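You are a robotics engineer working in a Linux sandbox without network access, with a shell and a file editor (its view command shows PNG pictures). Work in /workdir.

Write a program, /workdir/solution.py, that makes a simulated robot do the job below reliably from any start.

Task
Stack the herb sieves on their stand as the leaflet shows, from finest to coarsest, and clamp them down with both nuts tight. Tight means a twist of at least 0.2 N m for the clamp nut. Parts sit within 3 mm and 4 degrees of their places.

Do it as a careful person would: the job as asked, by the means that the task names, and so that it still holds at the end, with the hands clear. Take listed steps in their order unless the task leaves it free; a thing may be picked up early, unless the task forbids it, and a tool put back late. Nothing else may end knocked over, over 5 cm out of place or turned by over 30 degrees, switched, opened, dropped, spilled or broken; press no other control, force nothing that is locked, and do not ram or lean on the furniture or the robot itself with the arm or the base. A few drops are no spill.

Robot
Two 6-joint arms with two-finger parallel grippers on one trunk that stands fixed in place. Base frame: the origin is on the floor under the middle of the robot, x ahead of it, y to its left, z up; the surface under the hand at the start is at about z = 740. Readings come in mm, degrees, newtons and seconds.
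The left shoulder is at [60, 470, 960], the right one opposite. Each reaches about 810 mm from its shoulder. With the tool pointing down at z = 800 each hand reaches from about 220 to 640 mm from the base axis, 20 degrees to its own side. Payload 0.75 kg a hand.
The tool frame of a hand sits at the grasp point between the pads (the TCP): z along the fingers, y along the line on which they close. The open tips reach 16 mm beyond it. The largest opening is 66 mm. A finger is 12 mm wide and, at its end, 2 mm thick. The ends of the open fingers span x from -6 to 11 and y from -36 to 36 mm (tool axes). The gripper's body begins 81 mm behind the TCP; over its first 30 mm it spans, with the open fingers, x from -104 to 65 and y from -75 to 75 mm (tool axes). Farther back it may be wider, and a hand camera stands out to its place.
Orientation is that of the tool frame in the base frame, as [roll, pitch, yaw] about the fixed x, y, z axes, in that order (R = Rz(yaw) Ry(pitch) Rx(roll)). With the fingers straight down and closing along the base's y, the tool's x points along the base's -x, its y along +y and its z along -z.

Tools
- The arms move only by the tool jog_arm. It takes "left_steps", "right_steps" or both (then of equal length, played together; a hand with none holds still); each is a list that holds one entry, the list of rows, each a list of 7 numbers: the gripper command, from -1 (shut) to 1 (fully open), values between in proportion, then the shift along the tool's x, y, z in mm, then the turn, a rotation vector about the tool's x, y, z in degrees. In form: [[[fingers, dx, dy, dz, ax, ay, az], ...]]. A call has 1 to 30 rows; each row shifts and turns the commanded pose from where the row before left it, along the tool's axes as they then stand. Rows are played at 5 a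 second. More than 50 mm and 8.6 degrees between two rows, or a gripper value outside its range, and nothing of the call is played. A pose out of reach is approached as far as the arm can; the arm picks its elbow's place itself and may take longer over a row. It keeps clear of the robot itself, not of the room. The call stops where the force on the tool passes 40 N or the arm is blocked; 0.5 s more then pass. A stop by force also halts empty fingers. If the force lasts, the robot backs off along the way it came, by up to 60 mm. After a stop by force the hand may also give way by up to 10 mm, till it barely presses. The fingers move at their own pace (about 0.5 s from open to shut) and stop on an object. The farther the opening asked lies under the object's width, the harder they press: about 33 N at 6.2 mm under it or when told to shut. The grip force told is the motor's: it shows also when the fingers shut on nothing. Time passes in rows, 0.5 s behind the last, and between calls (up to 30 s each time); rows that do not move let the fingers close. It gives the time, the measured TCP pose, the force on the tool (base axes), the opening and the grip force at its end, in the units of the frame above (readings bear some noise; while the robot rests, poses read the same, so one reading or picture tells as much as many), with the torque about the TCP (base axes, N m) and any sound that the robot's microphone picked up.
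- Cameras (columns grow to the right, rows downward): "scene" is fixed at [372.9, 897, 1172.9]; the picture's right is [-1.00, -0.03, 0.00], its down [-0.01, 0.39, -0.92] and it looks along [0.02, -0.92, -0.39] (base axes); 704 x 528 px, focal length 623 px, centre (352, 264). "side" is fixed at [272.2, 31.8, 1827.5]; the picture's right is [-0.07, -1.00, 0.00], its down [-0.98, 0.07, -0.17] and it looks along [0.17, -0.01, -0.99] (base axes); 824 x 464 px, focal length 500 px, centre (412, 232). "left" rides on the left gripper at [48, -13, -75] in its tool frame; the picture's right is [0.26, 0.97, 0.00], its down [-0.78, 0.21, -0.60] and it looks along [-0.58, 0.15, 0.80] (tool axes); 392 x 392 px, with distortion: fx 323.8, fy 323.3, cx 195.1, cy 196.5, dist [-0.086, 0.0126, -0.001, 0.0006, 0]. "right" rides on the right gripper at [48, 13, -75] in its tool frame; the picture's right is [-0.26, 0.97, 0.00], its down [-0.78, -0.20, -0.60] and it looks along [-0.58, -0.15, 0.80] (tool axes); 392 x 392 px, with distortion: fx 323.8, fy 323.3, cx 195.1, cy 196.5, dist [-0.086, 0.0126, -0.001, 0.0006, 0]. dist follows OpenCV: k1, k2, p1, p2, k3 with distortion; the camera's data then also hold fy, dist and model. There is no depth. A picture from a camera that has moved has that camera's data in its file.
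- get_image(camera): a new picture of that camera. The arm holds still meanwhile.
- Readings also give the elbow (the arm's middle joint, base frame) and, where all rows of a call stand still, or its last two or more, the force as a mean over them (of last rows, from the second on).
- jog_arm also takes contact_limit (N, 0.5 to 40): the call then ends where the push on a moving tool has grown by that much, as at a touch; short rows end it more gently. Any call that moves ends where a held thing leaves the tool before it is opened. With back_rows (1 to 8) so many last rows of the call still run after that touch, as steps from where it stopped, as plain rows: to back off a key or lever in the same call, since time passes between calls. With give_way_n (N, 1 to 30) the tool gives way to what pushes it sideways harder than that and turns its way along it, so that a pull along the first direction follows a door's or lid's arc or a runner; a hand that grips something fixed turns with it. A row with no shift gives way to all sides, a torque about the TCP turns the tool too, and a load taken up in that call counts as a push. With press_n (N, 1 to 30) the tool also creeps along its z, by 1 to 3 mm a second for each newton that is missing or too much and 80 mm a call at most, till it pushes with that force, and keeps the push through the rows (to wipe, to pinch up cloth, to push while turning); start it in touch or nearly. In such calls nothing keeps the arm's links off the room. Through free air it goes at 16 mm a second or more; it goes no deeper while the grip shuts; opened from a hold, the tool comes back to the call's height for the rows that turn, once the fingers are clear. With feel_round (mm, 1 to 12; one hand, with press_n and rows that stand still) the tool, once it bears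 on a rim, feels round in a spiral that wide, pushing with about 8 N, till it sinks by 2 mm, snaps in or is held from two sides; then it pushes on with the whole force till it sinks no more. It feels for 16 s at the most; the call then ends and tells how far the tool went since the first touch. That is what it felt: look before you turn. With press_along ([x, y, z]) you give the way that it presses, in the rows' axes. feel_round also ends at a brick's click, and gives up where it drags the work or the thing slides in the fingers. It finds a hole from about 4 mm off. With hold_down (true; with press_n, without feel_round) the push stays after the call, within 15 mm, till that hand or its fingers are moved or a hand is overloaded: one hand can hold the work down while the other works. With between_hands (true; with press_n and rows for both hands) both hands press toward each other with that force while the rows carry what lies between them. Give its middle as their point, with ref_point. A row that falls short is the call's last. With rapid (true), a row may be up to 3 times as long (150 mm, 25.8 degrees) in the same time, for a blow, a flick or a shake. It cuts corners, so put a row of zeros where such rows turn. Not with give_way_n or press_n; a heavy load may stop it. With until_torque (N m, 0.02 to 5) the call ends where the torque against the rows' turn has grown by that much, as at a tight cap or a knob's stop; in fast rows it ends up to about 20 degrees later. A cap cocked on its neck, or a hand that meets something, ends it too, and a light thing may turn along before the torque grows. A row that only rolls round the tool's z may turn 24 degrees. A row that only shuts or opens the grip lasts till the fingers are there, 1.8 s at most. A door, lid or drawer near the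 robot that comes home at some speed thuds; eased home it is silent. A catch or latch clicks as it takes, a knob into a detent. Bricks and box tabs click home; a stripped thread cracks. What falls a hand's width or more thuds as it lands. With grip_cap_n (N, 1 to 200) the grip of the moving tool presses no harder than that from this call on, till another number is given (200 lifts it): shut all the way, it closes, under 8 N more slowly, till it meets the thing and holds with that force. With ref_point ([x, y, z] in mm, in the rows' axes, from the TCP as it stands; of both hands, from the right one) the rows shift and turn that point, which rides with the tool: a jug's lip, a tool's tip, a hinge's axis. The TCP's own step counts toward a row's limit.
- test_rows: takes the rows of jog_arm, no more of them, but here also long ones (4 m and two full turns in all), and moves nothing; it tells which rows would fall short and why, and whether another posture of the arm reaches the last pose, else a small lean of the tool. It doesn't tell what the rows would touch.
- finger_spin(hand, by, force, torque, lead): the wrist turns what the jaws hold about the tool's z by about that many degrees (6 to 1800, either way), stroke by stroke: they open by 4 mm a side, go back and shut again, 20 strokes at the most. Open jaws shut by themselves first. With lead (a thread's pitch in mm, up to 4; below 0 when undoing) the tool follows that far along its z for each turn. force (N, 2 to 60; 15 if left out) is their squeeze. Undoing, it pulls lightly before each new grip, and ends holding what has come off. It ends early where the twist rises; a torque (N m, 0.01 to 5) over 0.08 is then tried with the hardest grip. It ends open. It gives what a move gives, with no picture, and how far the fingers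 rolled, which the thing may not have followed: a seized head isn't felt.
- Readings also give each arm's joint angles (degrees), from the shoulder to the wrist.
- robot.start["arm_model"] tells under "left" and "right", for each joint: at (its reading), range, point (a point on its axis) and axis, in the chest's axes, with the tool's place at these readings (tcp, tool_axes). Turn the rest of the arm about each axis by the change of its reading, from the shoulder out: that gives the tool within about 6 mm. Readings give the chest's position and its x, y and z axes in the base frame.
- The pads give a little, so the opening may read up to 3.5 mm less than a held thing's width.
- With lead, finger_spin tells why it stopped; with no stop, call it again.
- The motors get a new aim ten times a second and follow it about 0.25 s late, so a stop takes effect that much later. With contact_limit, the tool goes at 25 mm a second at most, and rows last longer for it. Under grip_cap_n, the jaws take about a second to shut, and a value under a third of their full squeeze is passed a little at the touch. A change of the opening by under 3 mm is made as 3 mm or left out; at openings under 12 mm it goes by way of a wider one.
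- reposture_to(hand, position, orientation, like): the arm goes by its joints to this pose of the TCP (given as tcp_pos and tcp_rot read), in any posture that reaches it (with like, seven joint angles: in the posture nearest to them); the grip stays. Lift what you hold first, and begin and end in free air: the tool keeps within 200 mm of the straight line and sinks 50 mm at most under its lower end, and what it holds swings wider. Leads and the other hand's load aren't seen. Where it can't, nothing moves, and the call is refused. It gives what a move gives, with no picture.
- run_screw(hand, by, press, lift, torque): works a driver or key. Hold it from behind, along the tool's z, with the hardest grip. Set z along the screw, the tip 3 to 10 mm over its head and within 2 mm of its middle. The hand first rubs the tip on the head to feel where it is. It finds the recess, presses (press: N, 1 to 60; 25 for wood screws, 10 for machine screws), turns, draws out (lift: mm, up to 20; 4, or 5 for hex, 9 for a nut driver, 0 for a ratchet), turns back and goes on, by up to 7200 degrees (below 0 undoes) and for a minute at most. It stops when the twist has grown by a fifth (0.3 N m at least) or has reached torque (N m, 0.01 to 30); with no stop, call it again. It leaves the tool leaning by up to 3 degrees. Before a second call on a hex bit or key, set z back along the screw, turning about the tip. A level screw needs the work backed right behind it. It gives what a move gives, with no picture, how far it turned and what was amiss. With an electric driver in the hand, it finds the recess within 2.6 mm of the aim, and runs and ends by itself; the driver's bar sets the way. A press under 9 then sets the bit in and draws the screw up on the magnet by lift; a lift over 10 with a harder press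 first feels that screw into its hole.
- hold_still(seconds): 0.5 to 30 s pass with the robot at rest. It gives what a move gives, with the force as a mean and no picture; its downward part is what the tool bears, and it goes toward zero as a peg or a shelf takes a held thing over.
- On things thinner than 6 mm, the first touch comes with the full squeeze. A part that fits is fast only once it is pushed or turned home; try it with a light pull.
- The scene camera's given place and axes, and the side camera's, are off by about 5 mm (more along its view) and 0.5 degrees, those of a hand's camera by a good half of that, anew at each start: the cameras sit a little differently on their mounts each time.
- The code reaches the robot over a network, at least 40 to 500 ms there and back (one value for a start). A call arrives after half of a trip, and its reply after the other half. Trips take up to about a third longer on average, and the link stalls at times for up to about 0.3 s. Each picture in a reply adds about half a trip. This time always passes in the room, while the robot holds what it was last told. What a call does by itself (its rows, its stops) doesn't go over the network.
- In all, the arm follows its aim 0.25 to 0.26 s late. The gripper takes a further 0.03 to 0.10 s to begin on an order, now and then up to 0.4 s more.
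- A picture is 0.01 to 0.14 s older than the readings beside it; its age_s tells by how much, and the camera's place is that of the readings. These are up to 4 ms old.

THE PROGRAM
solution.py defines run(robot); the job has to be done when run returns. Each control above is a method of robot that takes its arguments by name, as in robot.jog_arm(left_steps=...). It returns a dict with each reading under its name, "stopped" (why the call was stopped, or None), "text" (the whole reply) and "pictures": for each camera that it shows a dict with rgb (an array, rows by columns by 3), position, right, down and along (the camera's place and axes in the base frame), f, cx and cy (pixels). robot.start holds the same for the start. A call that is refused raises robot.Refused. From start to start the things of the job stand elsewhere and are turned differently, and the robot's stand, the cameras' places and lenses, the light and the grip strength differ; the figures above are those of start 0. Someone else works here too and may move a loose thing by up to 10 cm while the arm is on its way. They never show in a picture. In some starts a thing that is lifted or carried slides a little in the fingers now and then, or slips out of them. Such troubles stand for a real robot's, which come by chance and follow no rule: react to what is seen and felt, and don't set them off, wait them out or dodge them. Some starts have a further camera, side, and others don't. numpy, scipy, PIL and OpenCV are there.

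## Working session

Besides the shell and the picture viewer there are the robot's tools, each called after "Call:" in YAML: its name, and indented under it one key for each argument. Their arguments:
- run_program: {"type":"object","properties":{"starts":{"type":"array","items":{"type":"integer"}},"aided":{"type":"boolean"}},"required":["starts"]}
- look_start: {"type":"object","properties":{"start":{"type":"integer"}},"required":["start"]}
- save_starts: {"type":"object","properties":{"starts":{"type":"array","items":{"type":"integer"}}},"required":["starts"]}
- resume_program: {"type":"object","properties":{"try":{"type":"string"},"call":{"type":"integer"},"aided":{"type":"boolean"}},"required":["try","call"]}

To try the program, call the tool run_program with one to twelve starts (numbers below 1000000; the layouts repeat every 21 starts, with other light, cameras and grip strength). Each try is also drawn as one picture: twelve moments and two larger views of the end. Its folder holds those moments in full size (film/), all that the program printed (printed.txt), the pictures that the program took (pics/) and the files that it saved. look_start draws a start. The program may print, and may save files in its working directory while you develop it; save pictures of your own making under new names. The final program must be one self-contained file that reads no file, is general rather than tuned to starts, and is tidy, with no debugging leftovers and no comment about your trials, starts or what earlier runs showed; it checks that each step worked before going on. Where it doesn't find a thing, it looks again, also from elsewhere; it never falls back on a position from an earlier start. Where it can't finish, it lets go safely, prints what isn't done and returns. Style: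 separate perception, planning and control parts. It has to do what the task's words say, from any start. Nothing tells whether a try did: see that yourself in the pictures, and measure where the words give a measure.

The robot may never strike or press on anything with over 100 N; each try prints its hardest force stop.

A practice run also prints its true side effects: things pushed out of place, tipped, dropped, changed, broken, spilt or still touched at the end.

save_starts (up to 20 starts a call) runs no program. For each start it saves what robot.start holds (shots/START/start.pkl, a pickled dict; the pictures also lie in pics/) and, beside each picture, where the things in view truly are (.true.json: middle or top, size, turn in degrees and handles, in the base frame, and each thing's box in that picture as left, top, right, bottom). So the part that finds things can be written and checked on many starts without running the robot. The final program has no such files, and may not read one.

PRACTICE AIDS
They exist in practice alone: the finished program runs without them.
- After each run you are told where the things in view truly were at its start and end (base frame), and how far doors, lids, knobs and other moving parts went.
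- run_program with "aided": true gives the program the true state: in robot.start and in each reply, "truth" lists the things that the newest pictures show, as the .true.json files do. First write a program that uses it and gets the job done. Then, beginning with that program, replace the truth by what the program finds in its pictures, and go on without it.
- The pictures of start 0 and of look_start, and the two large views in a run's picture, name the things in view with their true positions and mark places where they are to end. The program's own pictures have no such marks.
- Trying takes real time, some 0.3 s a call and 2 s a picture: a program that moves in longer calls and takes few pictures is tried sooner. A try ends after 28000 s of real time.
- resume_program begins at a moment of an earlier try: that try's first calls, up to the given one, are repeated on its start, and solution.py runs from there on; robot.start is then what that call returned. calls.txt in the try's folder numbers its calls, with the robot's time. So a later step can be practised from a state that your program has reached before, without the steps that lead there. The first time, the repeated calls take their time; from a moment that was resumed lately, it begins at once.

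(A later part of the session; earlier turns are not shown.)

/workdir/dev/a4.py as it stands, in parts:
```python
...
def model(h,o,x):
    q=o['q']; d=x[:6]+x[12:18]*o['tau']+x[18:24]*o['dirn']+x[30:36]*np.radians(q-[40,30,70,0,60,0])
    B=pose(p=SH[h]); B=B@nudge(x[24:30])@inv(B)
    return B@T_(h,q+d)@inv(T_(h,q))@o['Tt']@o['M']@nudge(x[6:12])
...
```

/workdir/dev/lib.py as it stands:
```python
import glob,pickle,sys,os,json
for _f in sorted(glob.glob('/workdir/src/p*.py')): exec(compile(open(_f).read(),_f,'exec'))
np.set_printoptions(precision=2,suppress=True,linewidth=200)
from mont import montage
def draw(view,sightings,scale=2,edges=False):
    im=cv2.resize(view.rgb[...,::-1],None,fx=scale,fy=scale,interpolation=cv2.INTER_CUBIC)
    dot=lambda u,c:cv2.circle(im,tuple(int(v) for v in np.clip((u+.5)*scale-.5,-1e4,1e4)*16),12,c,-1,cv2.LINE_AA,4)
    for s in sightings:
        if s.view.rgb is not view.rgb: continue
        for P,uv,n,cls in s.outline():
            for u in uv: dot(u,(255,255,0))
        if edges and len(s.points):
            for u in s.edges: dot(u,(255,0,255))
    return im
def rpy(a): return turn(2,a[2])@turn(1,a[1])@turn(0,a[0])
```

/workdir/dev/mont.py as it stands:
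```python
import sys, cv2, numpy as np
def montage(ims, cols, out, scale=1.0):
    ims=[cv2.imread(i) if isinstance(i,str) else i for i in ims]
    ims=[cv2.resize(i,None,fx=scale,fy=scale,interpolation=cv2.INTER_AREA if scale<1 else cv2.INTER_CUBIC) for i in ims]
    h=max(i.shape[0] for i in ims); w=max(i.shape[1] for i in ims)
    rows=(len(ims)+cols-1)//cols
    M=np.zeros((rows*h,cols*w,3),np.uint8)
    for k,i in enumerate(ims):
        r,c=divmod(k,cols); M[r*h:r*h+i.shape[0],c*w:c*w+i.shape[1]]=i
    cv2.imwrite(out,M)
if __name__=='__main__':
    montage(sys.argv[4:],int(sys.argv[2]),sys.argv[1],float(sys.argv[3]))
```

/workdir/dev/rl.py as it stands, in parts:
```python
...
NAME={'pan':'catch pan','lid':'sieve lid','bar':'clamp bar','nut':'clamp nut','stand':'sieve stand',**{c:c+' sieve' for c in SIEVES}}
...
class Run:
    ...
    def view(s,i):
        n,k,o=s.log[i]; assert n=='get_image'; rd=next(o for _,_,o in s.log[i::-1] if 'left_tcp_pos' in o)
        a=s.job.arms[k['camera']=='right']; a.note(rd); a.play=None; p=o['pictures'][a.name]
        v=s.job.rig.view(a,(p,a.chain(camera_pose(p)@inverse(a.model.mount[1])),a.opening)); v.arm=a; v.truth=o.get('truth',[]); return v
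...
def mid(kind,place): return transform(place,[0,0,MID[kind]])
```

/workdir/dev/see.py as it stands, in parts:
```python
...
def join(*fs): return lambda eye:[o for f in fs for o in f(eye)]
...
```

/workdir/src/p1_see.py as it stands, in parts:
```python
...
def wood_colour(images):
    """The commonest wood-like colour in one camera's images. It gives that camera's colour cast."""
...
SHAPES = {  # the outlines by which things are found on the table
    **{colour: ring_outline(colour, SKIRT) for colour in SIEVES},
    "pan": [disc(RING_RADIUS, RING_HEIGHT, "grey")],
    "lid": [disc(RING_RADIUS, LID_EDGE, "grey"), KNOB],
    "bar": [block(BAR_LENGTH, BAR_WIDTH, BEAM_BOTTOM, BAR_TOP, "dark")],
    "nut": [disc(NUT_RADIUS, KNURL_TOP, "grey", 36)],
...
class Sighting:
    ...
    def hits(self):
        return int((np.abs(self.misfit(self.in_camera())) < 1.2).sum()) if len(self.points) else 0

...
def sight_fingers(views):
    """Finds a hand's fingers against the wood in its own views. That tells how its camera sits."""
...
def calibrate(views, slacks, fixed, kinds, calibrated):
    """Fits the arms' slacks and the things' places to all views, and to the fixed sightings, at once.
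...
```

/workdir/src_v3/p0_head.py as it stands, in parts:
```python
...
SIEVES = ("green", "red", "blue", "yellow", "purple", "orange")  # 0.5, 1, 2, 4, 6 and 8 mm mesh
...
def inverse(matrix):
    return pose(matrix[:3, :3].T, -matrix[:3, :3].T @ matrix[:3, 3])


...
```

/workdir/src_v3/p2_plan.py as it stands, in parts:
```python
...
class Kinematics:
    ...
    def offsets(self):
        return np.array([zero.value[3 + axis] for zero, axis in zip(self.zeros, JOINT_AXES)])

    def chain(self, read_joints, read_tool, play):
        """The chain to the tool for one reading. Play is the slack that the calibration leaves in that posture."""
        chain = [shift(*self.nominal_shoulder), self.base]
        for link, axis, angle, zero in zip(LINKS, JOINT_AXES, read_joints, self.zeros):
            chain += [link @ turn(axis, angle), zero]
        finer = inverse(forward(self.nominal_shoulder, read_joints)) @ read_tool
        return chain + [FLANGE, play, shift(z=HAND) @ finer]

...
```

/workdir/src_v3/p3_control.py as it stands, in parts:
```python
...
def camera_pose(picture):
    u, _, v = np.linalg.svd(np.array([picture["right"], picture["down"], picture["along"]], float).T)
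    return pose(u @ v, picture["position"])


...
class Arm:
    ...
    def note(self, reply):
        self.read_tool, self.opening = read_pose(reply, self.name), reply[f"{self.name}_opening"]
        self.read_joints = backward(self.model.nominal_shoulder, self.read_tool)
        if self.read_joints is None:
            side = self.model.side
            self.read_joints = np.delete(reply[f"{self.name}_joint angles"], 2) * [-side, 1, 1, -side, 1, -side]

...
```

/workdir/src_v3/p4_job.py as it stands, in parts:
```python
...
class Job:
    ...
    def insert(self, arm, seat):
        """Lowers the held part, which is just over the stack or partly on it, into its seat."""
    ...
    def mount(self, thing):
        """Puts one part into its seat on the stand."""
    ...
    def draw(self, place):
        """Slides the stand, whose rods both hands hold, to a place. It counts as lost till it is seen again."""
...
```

View /tmp/v.png

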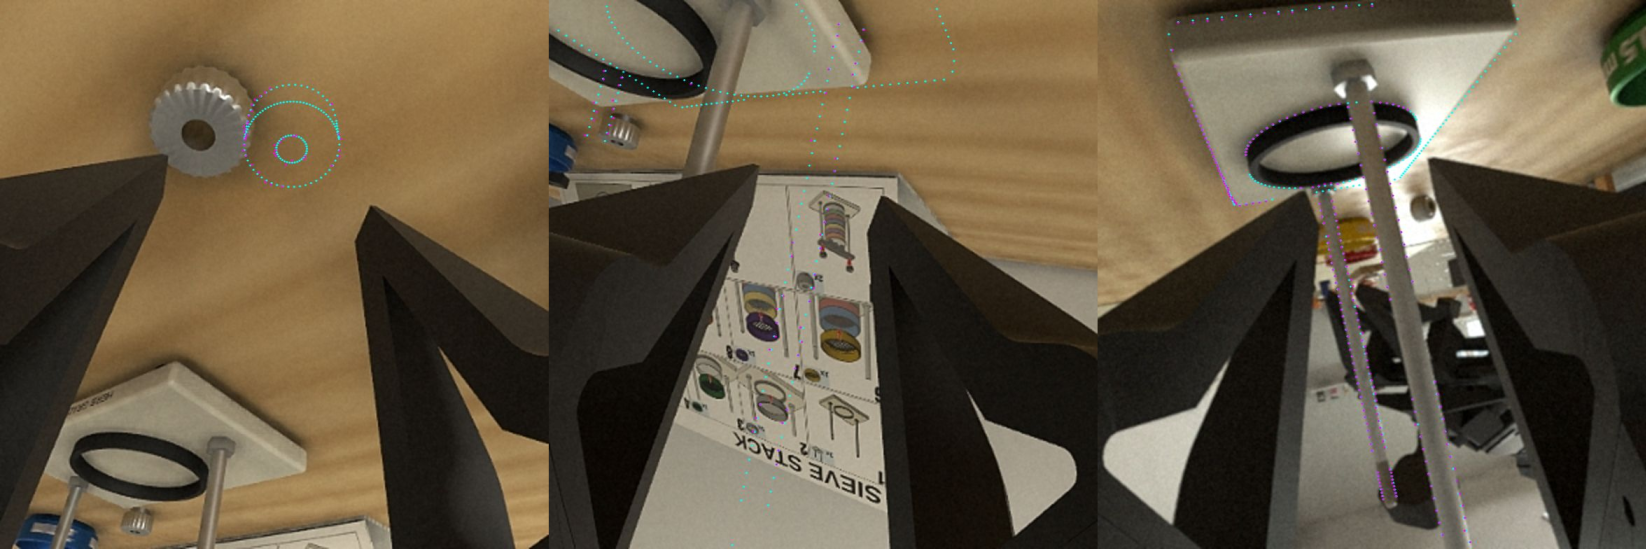

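```bash
cd /workdir; cat src/p1_see.py | sed -n 331,666p
```

```text
            if colour:
                member = sample(view.map(colour), probes)
                quality = quality * (member[:, :-10] + member[:, 2:-8]) * (2 - member[:, 10:] - member[:, 8:-2]) / 4
            exact = offsets[5:-5] + np.clip(0.25 * (before - after) / np.minimum(before - 2 * peak + after, -1e-9), -0.3, 0.3)
            pieces.append((points, normals, pixels, exact, quality, contrast))
        self.points, self.normals, *found = (np.concatenate(arrays) for arrays in zip(*pieces))
        self.edges, self.expected = found[0], len(self.points)
        return found

    def match(self, width):
        """Pairs each point of the outline with the likeliest edge near it."""
        pixels, exact, quality, contrast = self.probe(width)
        best = np.arange(len(pixels)), (quality * np.sqrt(contrast) * np.exp(-0.5 * (exact / width) ** 2)).argmax(1)
        good = quality[best] > 0.15
        self.edges = (pixels + self.normals * exact[best][:, None])[good]
        self.points, self.normals, self.weights = self.points[good], self.normals[good], quality[best][good]

    def misfit(self, relative, moved=0.0):
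        return ((self.view.project(transform(relative, self.points + moved)) - self.edges) * self.normals).sum(1)

    def hits(self):
        return int((np.abs(self.misfit(self.in_camera())) < 1.2).sum()) if len(self.points) else 0

    def linearised(self, slacks):
        """The points' misfits, and how they change with each part of these slacks, counted in spreads."""
        relative = self.in_camera()
        misfit = self.misfit(relative)
        slope = np.array([self.misfit(relative, step) - misfit for step in np.eye(3) * 0.01]).T * 100
        levers, to_thing = np.zeros((6, 6 * len(slacks))), inverse(compose(self.chain))
        for sign, chain in ((1, self.chain), (-1, self.view.chain)):
            frame = to_thing
            for link in chain:
                frame = frame @ matrix_of(link)
                if isinstance(link, Slack) and link in slacks:
                    axes, lever = frame[:3, :3], np.zeros((6, 6))
                    lever[:3, :3], lever[3:, 3:], lever[:3, 3:] = axes, axes, np.radians(np.cross(frame[:3, 3], axes.T).T)
                    levers[:, 6 * slacks.index(link):][:, :6] += sign * lever * link.spread
        return misfit, np.c_[slope, np.radians(np.cross(self.points, slope))] @ levers

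    def trust(self):
        """The weight of one point. Neighbours err alike, so an outline counts for at most 40 points of 0.5 px."""
        return min(1.0, 40 / max(len(self.points), 1)) / 0.5 ** 2


def in_spreads(slacks):
    return np.concatenate([slack.value / np.maximum(slack.spread, 1e-9) for slack in slacks])


def move_slacks(slacks, step):
    for slack, part in zip(slacks, step.reshape(-1, 6)):
        slack.value = slack.value + slack.spread * part


def adjust(sightings, slacks, scales):
    """Sets the slacks so that the outlines meet the edges matched to them. One robust step for each scale (px)."""
    for scale in scales:
        normal, pull = np.eye(6 * len(slacks)), in_spreads(slacks)
        for sighting in sightings:
            if len(sighting.points):
                misfit, jacobian = sighting.linearised(slacks)
                weights = sighting.trust() * sighting.weights / (1 + (misfit / scale) ** 2) ** 2
                normal += jacobian.T @ (jacobian * weights[:, None])
                pull += jacobian.T @ (weights * misfit)
        move_slacks(slacks, -np.linalg.solve(normal, pull))


def seek(sightings, slacks, width, scatter=1.0, trials=300):
    """Tries many settings of the slacks, so as not to settle on the wrong one of several like edges."""
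    jacobians, nearest, qualities, trusts = [], [], [], []
    for sighting in sightings:
        _, exact, quality, contrast = sighting.probe(width)
        if sighting.expected:
            quality = quality * ramp(contrast, -0.15, 0.25)
            distance = np.abs(np.arange(-width, width + 0.1, 0.5)[:, None] - exact[:, None])
            best = (quality[:, None] / (1 + distance ** 2)).argmax(2)
            jacobians.append(sighting.linearised(slacks)[1])
            nearest.append(np.take_along_axis(exact, best, 1))
            qualities.append(np.take_along_axis(quality, best, 1))
            trusts.append(np.full(sighting.expected, sighting.trust()))
    if not jacobians:
        return
    jacobian, nearest, quality, trust = (np.concatenate(arrays) for arrays in (jacobians, nearest, qualities, trusts))
    start = in_spreads(slacks)
    steps = np.random.default_rng(0).normal(size=(trials, len(start))) * np.linspace(0, 1.5 * scatter, trials)[:, None]
    solver = np.linalg.inv(0.5 * jacobian.T @ (jacobian * trust[:, None]) + np.eye(len(start)))
    for scale in np.geomspace(width / 3, 0.9, 16):
        offsets = steps @ jacobian.T
        cells = np.arange(len(trust)), np.clip(np.round(2 * (offsets + width)).astype(int), 0, nearest.shape[1] - 1)
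        misfit = nearest[cells] - offsets
        weights = trust * quality[cells] / (1 + (misfit / scale) ** 2) ** 2
        steps += ((weights * misfit) @ jacobian - start - steps) @ solver
    move_slacks(slacks, steps[(0.5 * weights.sum(1) - 0.5 * ((start + steps) ** 2).sum(1)).argmax()])


def fit(sightings, slacks, widths=(6, 3, 2)):
    """Matches and adjusts in turn, with ever narrower searches."""
    for width in widths:
        for sighting in sightings:
            sighting.match(width)
        adjust(sightings, slacks, [width, max(0.7, width * 0.4)])


def home_in(sightings, slacks, width):
    """Finds the best of all nearby fits."""
    seek(sightings, slacks, width)
    seek(sightings, slacks, 5, scatter=0.3)
    fit(sightings, slacks, (2, 2))


def home_in_from(starts, sightings, slacks):
    """Homes in from one start of the first slack after another, till a fit is convincing, and keeps the best."""
    fits, others = [], [slack.value for slack in slacks[1:]]
    for start in starts:
        for slack, value in zip(slacks, [np.array(start, float)] + others):
            slack.value = value
        home_in(sightings, slacks, 20)
        fits.append((sum(s.hits() for s in sightings) - in_spreads(slacks) @ in_spreads(slacks), [slack.value for slack in slacks]))
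        if all(shown_well(sighting, share=0.9, least=0) for sighting in sightings):
            break
    for slack, value in zip(slacks, max(fits, key=lambda found: found[0])[1]):
        slack.value = value
    fit(sightings, slacks, (2,))


def shown_well(*sightings, share=0.45, least=25):
    return sum(s.hits() for s in sightings) >= max(least, share * sum(s.expected for s in sightings))


PLAY = {"ring": (1.2, 1.2, 0.2, 0.15, 0.15, 0), "bar": (0.7, 0.7, 0.7, 1, 1, 0.7), "nut": (0.3, 0.3, 0.5, 0.5, 0.5, 0)}  # in the seats


class StackFit:
    """The stand and the parts in their seats on it, and maybe one loose part, fitted to some views at once."""

    def __init__(self, views, place, seats):
        self.views, self.stand = views, [place, Slack(3, 3, 0.7, 0.15, 0.15, 1.5)]
        self.slacks = [self.stand[1]] + [view.hand[-2] for view in views]
        self.parts = [(kind, SEATED[kind], self.stand + [seat, Slack(*PLAY.get(kind, PLAY["ring"]))]) for kind, seat in seats]
        self.sightings, self.loose = [], []

    def layers(self, view):
        """Sightings of the parts and then of the stand, each less what hides it: that which is nearer to the camera's level."""
        eye, stand, thread = compose(view.chain), self.stand, TABLE + ROD_TOP
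        layers = [(compose(chain)[2, 3] + (BAR_TOP + 5 if kind in CLAMP else 16), shape, chain) for kind, shape, chain in self.parts]
        for rod in (stand + [shift(x=offset)] for offset in (ROD_OFFSET, -ROD_OFFSET)):
            in_front = apart(compose(rod), eye) < apart(compose(stand), eye)
            layers += [(thread, THREAD, rod), (min(eye[2, 3], thread - 22) if in_front else 2, SHAFT, rod)]
        layers += [(1, [SEAT], stand), (0, [PLATE], stand)]
        sightings = {}
        for index, (_, shape, chain) in sorted(enumerate(layers), key=lambda layer: abs(layer[1][0] - eye[2, 3])):
            sightings[index] = Sighting(view, shape, chain)
            view = view.behind(sightings[index].corners())
        return [sightings[index] for index in range(len(layers))]

    def find(self, loose=None, slack=None, starts=()):
        """Does the fit and tells whether everything showed well. The loose part (kind, shape, chain) becomes the first."""
        slacks = self.slacks + [chain[-1] for _, _, chain in self.parts]
        if loose:
            self.parts.insert(0, loose)
            slacks.append(slack)
        seek([sighting for view in self.views for sighting in self.layers(view)[bool(loose):]], self.slacks, 12)
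        if loose:
            home_in_from(starts, [self.layers(view)[0] for view in self.views], [slack, self.slacks[1]])
        layers = [self.layers(view) for view in self.views]
        self.sightings, self.loose = sum(layers, []), [own[0] for own in layers if loose]
        fit(self.sightings, slacks, (4, 2, 2))
        if loose and not shown_well(*self.loose, share=0.3 if loose[0] in SIEVES else 0.45):  # a sieve's label hides its colour
            return False
        return shown_well(*self.sightings, least=80)

    def place(self, index=0):
        return compose(self.parts[index][2])

    def on_stand(self, index=0):
        """A part's pose in the stand's frame."""
        return inverse(compose(self.stand)) @ self.place(index)


# ---------------------------------------------------------------------------------------------
# Perception: finding the things
# ---------------------------------------------------------------------------------------------

BLOBS = {  # the colour class that gives a thing away, and the height and width of that patch
    **{colour: (colour, 16.0, 2 * RING_RADIUS) for colour in SIEVES},
    "pan": ("grey", RING_HEIGHT, 2 * RING_RADIUS), "lid": ("grey", LID_TOP, 2 * RING_RADIUS),
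    "nut": ("grey", NUT_HEIGHT, 2 * NUT_RADIUS), "bar": ("dark", BAR_TOP - 5, BAR_LENGTH * 0.8),
    "stand": ("dark", SEAT_TOP - 4, 2 * SEAT_RADIUS), "plate": ("grey", PLATE_TOP, PLATE_LENGTH)}
OBLONG = ("bar", "stand")


def seeds(view, kind):
    """Rough poses on the table of the patches that could be this kind of thing."""
    colour, height, width = BLOBS[kind]
    mask = ((view.map(colour) > 0.5) & (view.hidden < 0.5)).astype(np.uint8)
    stats = cv2.connectedComponentsWithStats(cv2.morphologyEx(mask, cv2.MORPH_CLOSE, np.ones((3, 3))))[2][1:]
    for left, top, columns, rows, area in stats:
        place = view.on_level([[left + columns / 2, top + rows / 2]], TABLE + height)[0]
        distance = np.linalg.norm(place - compose(view.chain)[:3, 3])
        size = width * view.focal[0] / distance
        if distance < 800 and 0.45 < max(columns, rows) / size < 1.9 and area > 0.04 * size ** 2:
            yield standing(place[0], place[1])


def slide_to_colours(view, shape, guess, reach, scales=(1.0,), yaws=(0.0,)):
    """The pose near a guess at which the outline best encloses its colours. Reach is in mm."""
    camera = compose(view.chain)
    middle = transform(inverse(camera), guess[:3, 3])
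    reach = min(reach * view.focal[0] / max(middle[2], 30.0), 90.0)
    band = max(1.5, reach / 10)
    moves = np.stack(np.meshgrid(*[np.linspace(-reach, reach, 15)] * 2), -1).reshape(-1, 2)
    best_score, best = -1.0, guess
    for yaw, scale in itertools.product(yaws, scales):
        trial = guess @ turn(2, yaw)
        trial[:3, 3] = transform(camera, middle / scale)
        score = np.zeros(len(moves))
        for _, pixels, normals, colour in Sighting(view, shape, [trial]).outline():
            if colour and len(pixels):
                probes, out = moves[:, None] + pixels[::2], band * normals[::2]
                member = view.map(colour)
                score += (sample(member, probes - out) * (1 - sample(member, probes + out)) * view.shows(probes)).sum(1)
        if score.max() > best_score:
            best_score, best = score.max(), trial
            aside = np.append(moves[score.argmax()] / view.focal * middle[2], 0)
            best[:3, 3] = transform(camera, (middle + aside) / scale)
    return best


def looks_real(sighting, kind):
    """Whether enough of a fitted outline was found, with the table round it and the right inside."""
    view, pieces = sighting.view, list(sighting.outline())
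    whole = sum(len(piece[0]) for piece in pieces)
    if sighting.expected < 0.5 * whole or sighting.hits() < max(14, 0.55 * sighting.expected):
        return False
    _, pixels, normals, _ = pieces[0]
    outside = pixels + normals * max(3.0, 0.08 * np.ptp(pixels, axis=0).max())
    if sample(view.map("wood"), outside)[view.shows(outside)].sum() < 0.2 * len(pixels):
        return False
    if kind in ("pan", "lid"):
        middle = view.pixels(transform(compose(sighting.chain), circle(5.0, KNOB_TOP - 3, 8)[0]))
        return view.shows(middle).all() and (sample(view.map("dark"), middle).mean() > 0.5) == (kind == "lid")
    return True


def sight(view, kind, guess, reach, calibrated=True, any_yaw=False):
    """Fits one thing that stands on the table near a guess. Gives the sighting, or None."""
    yaws = (np.arange(0, 180, 7.5) if any_yaw else (-6, 0, 6)) if kind in OBLONG else (0,)
    found = slide_to_colours(view, SHAPES[kind], guess, reach, (1.0,) if calibrated else (0.87, 1.0, 1.15), yaws)
    if calibrated:
        eye, ray = compose(view.chain)[:3, 3], found[:3, 3] - compose(view.chain)[:3, 3]
        found[:3, 3] = eye + ray * (guess[2, 3] - eye[2]) / min(ray[2], -1.0)
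    loose = (1.0, 0.3, 0.3) if calibrated else (30.0, 4.0, 4.0)
    slack = Slack(25, 25, *loose, 8 * (kind in OBLONG))
    sighting = Sighting(view, SHAPES[kind], [found, slack])
    fit([sighting], [slack], (8, 5, 3, 2))
    return sighting if looks_real(sighting, kind) and abs(slack.value[2]) < 4 * loose[0] else None


def detect(view, kinds, calibrated=True):
    """All sightings of these kinds of things on the table in a view, as (kind, sighting)."""
    found = []
    for kind in kinds:
        for guess in seeds(view, kind):
            sighting = sight(view, kind, guess, 0.35 * BLOBS[kind][2], calibrated, any_yaw=True)
            if sighting and not any(kind == other and apart(place_of(sighting), place_of(seen)) < 15 for other, seen in found):
                found.append((kind, sighting))
    return found


def find_stack(view, seats):
    """The pose of the stand, wherever a view shows it with these parts in their seats, or None."""
    for guess in seeds(view, "plate"):
        for reach, yaws in ((70, np.arange(0, 180, 7.5)), (15, (-4, -2, 0, 2, 4))):
            guess = standing(*view.on_level(view.pixels(transform(guess, (0, 0, PLATE_TOP))), TABLE + PLATE_TOP)[0, :2], yaw=yaw_of(guess))
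            guess = slide_to_colours(view, [PLATE], guess, reach, yaws=yaws)
        seen = StackFit([view], level(guess), seats)
        if seen.find():
            return compose(seen.stand)
    return None


def place_of(sighting):
    return compose(sighting.chain)


def apart(a, b):
    return math.hypot(a[0, 3] - b[0, 3], a[1, 3] - b[1, 3])


def level(matrix, z=TABLE):
    return standing(matrix[0, 3], matrix[1, 3], z, yaw_of(matrix))


def agreeing(sightings, radius):
    """Groups sightings by place, the best supported group first."""
    groups = []
    while sightings:
        near = [[b for b in sightings if apart(place_of(a), place_of(b)) < radius] for a in sightings]
        groups.append(sorted(max(near, key=lambda group: sum(s.hits() for s in group)), key=Sighting.hits, reverse=True))
        sightings = [s for s in sightings if s not in groups[-1]]
    return groups


def sight_fingers(views):
    """Finds a hand's fingers against the wood in its own views. That tells how its camera sits."""
    views = sorted(views, key=lambda view: -view.map("wood")[view.size[1] // 4:].sum())[:5]
    steady = copy.copy(views[0])
    steady.linear, steady.hidden = np.median([view.linear for view in views], axis=0), 0 * steady.hidden
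    steady.maps = {"finger": 1 - np.max([view.map("wood") * ramp(view.light, -0.7, -0.4) for view in views], axis=0)}
    slack = Slack(0.4, 0.4, 0.8, 0.3, 0.3, 0.3)
    sighting = Sighting(steady, finger_shape(steady.opening), steady.hand + [slack])
    fit([sighting], [steady.chain[-2], slack], (28, 20, 12, 6, 3, 2))
    return sighting


def calibrate(views, slacks, fixed, kinds, calibrated):
    """Fits the arms' slacks and the things' places to all views, and to the fixed sightings, at once.

    Gives the kind, pose and sightings of each thing found.
    """
    seen = [pair for view in views for pair in detect(view, kinds, calibrated)]
    things, slacks = [], slacks + [view.hand[-2] for view in views]
    for kind in kinds:
        groups = agreeing([s for k, s in seen if k == kind], 20 if calibrated else 150)
        for group in groups[:2 if kind == "nut" else 1]:
            chain = [level(place_of(group[0])), Slack(300, 300, 0, 0, 0, 30 * (kind in OBLONG))]
            for sighting in group:
                turned_by = yaw_of(place_of(sighting)) - yaw_of(chain[0])
                sighting.points = transform(turn(2, turned_by - wrap(turned_by, 180) * (kind in OBLONG)), sighting.points)
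                sighting.chain = chain
            things.append((kind, chain, group))
            slacks.append(chain[1])
    sightings = fixed + [sighting for _, _, group in things for sighting in group]
    adjust(sightings, slacks, (4, 2) if calibrated else (200, 60, 20, 8, 4, 2))
    fit(sightings, slacks, (3, 2))
    return [(kind, compose(chain), group) for kind, chain, group in things]
```

```bash
cd /workdir; ls dev; cat dev/rl.py | head -40; sed -n 1,60p dev/off.py; head -48 runs/035_start26/calls.txt | cut -c1-120
```

```text
a1.py
a2.py
a3.py
a4.py
a5.py
base.py
build.sh
cam.py
d10.py
d11.py
d12.py
d13.py
d6.py
d7.py
d8.py
d9.py
data.py
drop.py
dry.py
e.py
e1.py
e2.py
e3.py
e4.py
e5.py
e6.py
ed.py
errs.py
f1.py
g1.py
h1.py
h2.py
k1.py
lib.py
mock.py
mont.py
n1.py
n2.py
n3.py
n4.py
off.py
replay.py
resume.sh
rl.py
s1.py
s2.py
s3.py
s4.py
see.py
stop.py
t1.py
t2.py
t3.py
t4.py
t5.py
t6.py
truth.py
wrap.py
x1.py
x2.py
x3.py
x4.py
x5.py
z1.py
z2.py
z3.py
z4.py
z5.py
z6.py
z7.py
z8.py
"""Loads a logged run with the calibration of its first checkpoint."""
from lib import *
import lib,io,zlib
NAME={'pan':'catch pan','lid':'sieve lid','bar':'clamp bar','nut':'clamp nut','stand':'sieve stand',**{c:c+' sieve' for c in SIEVES}}
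MID={'pan':13,'lid':13.5,'bar':15.5,'nut':9,'stand':107,**{c:13 for c in SIEVES}}
class U(pickle.Unpickler):
    def persistent_load(s,i): return None if i=='robot' else lib.__dict__[i[2:]]
def cp(path): return U(io.BytesIO(zlib.decompress(open(path,'rb').read()))).load()
class Run:
    def __init__(s,run,base=None):
        s.dir=f'/workdir/runs/{run}'; s.log=pickle.load(open(s.dir+'/log.pkl','rb'))
        s.job=cp(base or sorted(glob.glob(s.dir+'/cp*.bin'))[0])
        s.reports=[(int(f[1:5]),*f[6:-4].split('_')) for f in sorted(os.listdir(s.dir)) if f.endswith('.jpg')]
    def view(s,i):
        n,k,o=s.log[i]; assert n=='get_image'; rd=next(o for _,_,o in s.log[i::-1] if 'left_tcp_pos' in o)
        a=s.job.arms[k['camera']=='right']; a.note(rd); a.play=None; p=o['pictures'][a.name]
        v=s.job.rig.view(a,(p,a.chain(camera_pose(p)@inverse(a.model.mount[1])),a.opening)); v.arm=a; v.truth=o.get('truth',[]); return v
    def true(s,i,kind,near=None):
        for n,k,o in s.log[i::-1]:
            T=[t for t in o.get('truth',[]) if t['name']==NAME[kind]] if n in('get_image','start') else []
            if T: return T[0] if near is None else min(T,key=lambda t:np.linalg.norm(near-t['centre']))
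def mid(kind,place): return transform(place,[0,0,MID[kind]])
"""True offsets of the parts from the stand's axis at the checkpoints."""
import sys; sys.path.insert(0,'/workdir/dev')
from rl import *
for run in sys.argv[1:]:
    r=Run(run); cps=[int(f[-8:-4]) for f in sorted(glob.glob(r.dir+'/cp*.bin'))]
    print(run)
    for name,k in (('stacked',9),('bar',10),('nuts',12),('run',13),('tight1',14),('tight',15),('end',17)):
        if k<len(cps):
            i=cps[k]; s=r.true(i,'stand')
            d=[np.subtract(r.true(i,k)['centre'],s['centre'])[:2] for k in STACK_ORDER]
            print(' ',name,s['centre'][:2],s['yaw'],' '.join(f'{x:+.0f}{y:+.0f}' for x,y in d),'max %.1f'%max(np.hypot(*v) for v in d))
1 2.8 s jog_arm
2 2.9 s get_image
3 3.0 s get_image
4 5.3 s jog_arm
5 5.4 s get_image
6 5.5 s get_image
7 7.8 s jog_arm
8 7.8 s get_image
9 8.0 s get_image
10 11.8 s jog_arm
11 11.9 s get_image
12 12.1 s get_image
13 15.1 s jog_arm
14 15.2 s get_image
15 15.4 s get_image
16 18.9 s jog_arm
17 18.9 s get_image
18 19.1 s get_image
19 22.9 s jog_arm
20 23.0 s get_image
21 23.2 s get_image
22 25.2 s jog_arm
23 25.3 s get_image
24 25.5 s get_image
25 42.7 s jog_arm
26 42.8 s get_image
27 45.9 s jog_arm
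28 48.5 s jog_arm
29 48.6 s get_image
30 51.2 s jog_arm
31 51.2 s get_image
32 56.4 s jog_arm
33 60.6 s jog_arm
34 60.7 s get_image
35 65.0 s jog_arm
36 65.1 s get_image
37 67.8 s jog_arm
38 67.9 s get_image
39 72.6 s jog_arm
40 72.7 s get_image
41 75.8 s jog_arm
42 75.9 s get_image
43 79.2 s jog_arm
44 98.1 s jog_arm
45 102.8 s jog_arm
46 105.2 s jog_arm
47 105.3 s get_image
48 107.5 s jog_arm
```

```bash
cd /workdir; cat dev/lib.py; cat dev/replay.py | head -40; cat dev/dry.py | head -70
```

```text
import glob,pickle,sys,os,json
for _f in sorted(glob.glob('/workdir/src/p*.py')): exec(compile(open(_f).read(),_f,'exec'))
np.set_printoptions(precision=2,suppress=True,linewidth=200)
from mont import montage
def draw(view,sightings,scale=2,edges=False):
    im=cv2.resize(view.rgb[...,::-1],None,fx=scale,fy=scale,interpolation=cv2.INTER_CUBIC)
    dot=lambda u,c:cv2.circle(im,tuple(int(v) for v in np.clip((u+.5)*scale-.5,-1e4,1e4)*16),12,c,-1,cv2.LINE_AA,4)
    for s in sightings:
        if s.view.rgb is not view.rgb: continue
        for P,uv,n,cls in s.outline():
            for u in uv: dot(u,(255,255,0))
        if edges and len(s.points):
            for u in s.edges: dot(u,(255,0,255))
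    return im
def rpy(a): return turn(2,a[2])@turn(1,a[1])@turn(0,a[0])
"""Feeds a log's replies to solution.py for as long as it makes the same kinds of calls."""
import sys,runpy,os,pickle,shutil
run=sys.argv[1]; log=pickle.load(open(f'/workdir/runs/{run}/log.pkl','rb'))
class End(BaseException): pass
class R:
    Refused=type('Refused',(Exception,),{}); start=log[0][2]; i=0
    def __getattr__(s,n):
        def f(**k):
            s.i+=1
            if s.i>=len(log) or log[s.i][0]!=n or k.get('camera')!=log[s.i][1].get('camera'): raise End(f'diverged at {s.i}: {n}')
            return log[s.i][2]
        return f
shutil.rmtree('/tmp/rp',ignore_errors=True); os.makedirs('/tmp/rp'); os.chdir('/tmp/rp')
try: runpy.run_path('/workdir/solution.py')['run'](R())
except End as e: print(e)
"""Dry run of the job with perception replaced by the truth."""
import sys,os; sys.path.insert(0,'/workdir/dev')
import mock,t4,lib,truth
from lib import *
G=lib.__dict__
def setup(n):
    robot=mock.Mock(n); w,_=t4.true_world(n); job=Job(robot); job.world=w
    for a in job.arms: a.friction.state[:]=[0,.03]; a.wood=np.array([.2,-.4])
    jog=robot.jog_arm; calls=[0,0]
    def j(**k):
        o=jog(**k); calls[0]+=1; calls[1]+=max(len(v[0]) for v in k.values() if isinstance(v,list))
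        for a in job.arms:
            if a.asked_opening>0: o[a.name+'_opening']=a.asked_opening
            else: o[a.name+'_opening']=job.held[a][1].width if job.held[a] else job._w
        return o
    robot.jog_arm=j
    take=job.take
    def take2(thing,move): job._w=move.grip.width; take(thing,move); job._w=8
    job.take=take2; job.confirm=lambda a,t:True; job._w=8
    class V:
        def __init__(s,a): s.hand=[a.tool(),Slack(0,0,0,0,0,0),np.eye(4)]
        def behind(s,*a): return s
    job.rig.view=lambda a,t=None:V(a)
    job.in_hand=lambda a:inverse(job.held[a][1].tool)
    def find(s,loose=None,*a):
        if loose: s.parts.insert(0,loose)
        return True
    StackFit.find=find
    notes=[]; G['report']=G['checkpoint']=lambda *a:None; G['TRIES']=1; G['note']=lambda *a:notes.append(' '.join(map(str,a)))
    for a in job.arms: job.rig.move({a:[a.model.solve(mirrored(a,*SURVEY[-1]))]})
    return job,calls,notes
def go(n,skip):
    job,calls,notes=setup(n); G['begin']=lambda r:job; job.done=1; job.search=lambda t:None; job.give_up=lambda:notes.append('FAIL')
    job.rig.robot.Refused=KeyboardInterrupt
    def roll(arm,angle,*a,**k):
        job._w=25; job.rig.step({arm:[arm.joints()+[0,0,0,0,0,angle]]}); return .4
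    job.rig.roll=roll
    rh=job.rods_held
    def rods_held(g): job._w=8; return rh(g)
    job.rods_held=rods_held
    if skip:
        job.done=9
        for k in STACK_ORDER: job.world.one(k).seat=shift(z=LEVELS[k])
        job.world.place_stand(job.world.one('stand').place)
    G['print']=lambda s:s.startswith('Stop') and notes.append('FAIL '+s[:130])
    run(None); print(n,calls,end=' ')
    print('; '.join(x for x in notes if not x.startswith((' ','rods','end')) and (os.environ.get('A') or x.startswith(('carry','FAIL')) or ' 4' in x or ' 5' in x and 'haul' not in x)))
if __name__=='__main__':
    np.set_printoptions(precision=0,legacy='1.25')
    for n in map(int,sys.argv[2:]): go(n,sys.argv[1]=='end')
```

```bash
cd /workdir; cat > dev/sv.py <<'E'
"""Replays the survey of logged runs (the close views are taken from the log as they are)."""
import sys; sys.path.insert(0,'/workdir/dev')
from rl import *
G=lib.__dict__
def load(run):
    log=pickle.load(open(f'/workdir/runs/{run}/log.pkl','rb'))
    class R: start=log[0][2]
    job=Job(R()); taken={a:[] for a in job.arms}
    end=int(sorted(glob.glob(f'/workdir/runs/{run}/cp*.bin'))[0][-8:-4])
    for n,k,o in log[1:end+1]:
        if n=='get_image':
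            a=job.arms[k['camera']=='right']; p=o['pictures'][a.name]; a.play=None
            taken[a].append((p,a.chain(camera_pose(p)@inverse(a.model.mount[1])),a.opening))
        else:
            for a in job.arms: a.note(o)
    truth={}
    for n,k,o in log[:end+1]:
        for t in o.get('truth',[]): truth.setdefault((t['name'],round(t['centre'][0]/30) if t['name']=='clamp nut' else 0),t)
    return job,taken,list(truth.values())
def show(found,job,views,truth):
    for kind,place,group in found:
        T=[t for t in truth if t['name']==NAME[kind]]
        e=min((mid(kind,place)-t['centre'] for t in T),key=np.linalg.norm) if T else None
        print('  ',kind,e,' '.join(f"{'LR'[s.view.chain[-2] is job.arms[1].model.mount[0]]}{[v.rgb is s.view.rgb for v in views].index(True)}:{s.hits()}/{s.expected}" for s in group))
    for a in job.arms: print('  ',a.name,a.model.base.value[:3],a.model.offsets(),a.model.mount[0].value)
if __name__=='__main__':
    job,taken,truth=load(sys.argv[1])
    views,fingers,slacks,close=[],[],[],[]
    for arm in job.arms:
        arm.wood=wood_colour([p['rgb'] for p,_,_ in taken[arm][:8]])
        views+=[job.rig.view(arm,p) for p in taken[arm][:8]]; close+=[job.rig.view(arm,p) for p in taken[arm][8:]]
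        fingers.append(sight_fingers(views[-8:])); slacks+=arm.model.slacks()+fingers[-1].chain[-1:]
        print(arm.wood,fingers[-1].hits(),fingers[-1].expected)
    show(calibrate(views,slacks,fingers,SIEVES,False),job,views,truth)
    show(calibrate(views,slacks,fingers,SHAPES,True),job,views,truth)
    views+=close
    f=calibrate(views,slacks,fingers,SHAPES,True); show(f,job,views,truth)
    S=[s for _,_,g in f for s in g]
    ims=[cv2.resize(draw(v,S),(392,392),interpolation=cv2.INTER_AREA) for v in views]
    ims+=[0*ims[0]]*(-len(ims)%4)
    cv2.imwrite('/tmp/v.png',np.vstack([np.hstack(ims[i:i+4]) for i in list(range(0,8,4))+list(range(16,len(ims),4))]))
E
OMP_NUM_THREADS=1 python3 dev/sv.py 035_start26
```

```text
[ 0.07 -0.24] 14 64
[ 0.2  -0.43] 70 70
   green [ 19.8  -12.23   0.  ] R9:98/118 R8:88/104 R13:35/57
   red [16.19 15.48  0.  ] L0:108/118 L3:79/118 L1:62/72
   blue [ 16.21 -21.63   0.  ] R12:87/118 R8:85/118 R11:85/118 R13:59/67 R14:46/65
   purple [ 32.68 -10.9    0.  ] R9:87/118 L2:52/112 R10:84/118
   orange [ 14.97 -10.75   0.  ] R8:103/118 R9:97/118 R11:64/90 R15:54/67
   left [-7.86 -0.52  9.99] [-0.18 -0.56  0.7   2.18 -1.41 -4.92] [-7.89  1.82  4.9   0.42  0.49 -0.06]
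   right [ 7.13  0.62 -4.87] [-0.08 -1.1   0.46 -4.88 -0.51 -0.68] [ 0.18 -1.07 -2.47  0.29 -0.06  0.01]
   green [17.92 -0.83  0.  ] R9:97/118 R8:88/104
   red [10.17  6.56  0.  ] L0:106/118 L3:79/118 L1:63/72
   blue [12.54 -3.47  0.  ] R12:87/118 R8:82/118 R11:83/118 R13:62/65 R14:47/64
   purple [22.38 -2.29  0.  ] L1:87/118 R10:80/118 R9:95/118
   orange [15.25  1.15  0.  ] R8:102/118 R9:91/118 R11:64/91 R15:51/67
   pan [12.16  0.12  0.  ] R15:53/53 R14:50/50
   lid [10.25 -0.34  0.5 ] R14:96/96 R15:96/96 R11:79/84
   bar [18.34 -4.45  0.5 ] R13:80/92 R10:66/92 R9:46/74 R8:40/66 R11:42/46
   nut [15.55 -3.88  0.  ] R10:36/36 R11:36/36 R12:36/36 R13:36/36 R8:33/36
   nut [ 288.48 -149.73    0.  ] R12:30/36
   stand [18.13 -2.01  0.  ] R9:163/181 R10:117/124 R8:105/116
   left [-14.28  -8.51  10.17] [-1.07 -0.43  0.78  2.93 -1.35 -4.8 ] [-7.76  1.75  5.09  0.49  0.58 -0.05]
   right [14.49  8.37 -1.75] [ 0.4  -0.19  0.42 -4.31 -0.11 -0.7 ] [ 0.03 -0.86 -2.57  0.24 -0.39  0.02]
   green [10.04 -3.49  0.  ] R9:101/118 R8:87/104 R22:87/118 R19:83/118
   red [13.96  5.95  0.  ] L0:108/118 R22:92/118 L3:84/118 L1:60/72
   blue [ 7.09 -3.22  0.  ] R21:94/118 R12:89/118 R8:82/118 R11:85/118 R13:63/65 R14:44/64
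   yellow [12.22 -2.66  0.  ] R22:77/118
   purple [11.65 -3.81  0.  ] R9:93/118 L1:89/118 R22:83/118 R10:82/118 R19:86/118 L2:75/117
   orange [ 9.09 -2.04  0.  ] R8:105/118 R21:97/118 R9:92/118 R11:64/89 R15:51/67
   pan [ 7.42 -2.57  0.  ] R15:53/53 R14:49/49
   lid [ 7.03 -1.89  0.5 ] R14:96/96 R15:96/96 R11:80/84
   bar [ 9.52 -3.96  0.5 ] R13:79/92 R10:66/92 R23:59/71 R9:46/74 R8:39/66 R11:42/46
   nut [ 8.49 -3.74  0.  ] R10:36/36 R11:36/36 R12:36/36 R13:36/36 R8:33/36
   nut [11.75 -1.56  0.  ] R19:35/36 R22:34/36
   stand [ 9.77 -3.18  0.  ] R23:181/188 R20:165/183 R9:163/181 R10:117/124 R8:103/116
   left [-9.65 -2.14 10.52] [-1.47 -0.11  0.48  3.07 -1.34 -3.16] [-7.23  1.85  5.65  0.23  1.04 -0.06]
   right [ 9.99  2.16 -0.09] [ 1.04  0.02  0.37 -4.36 -0.15 -0.77] [ 0.05 -1.11 -2.19  0.21 -0.35  0.01]
```

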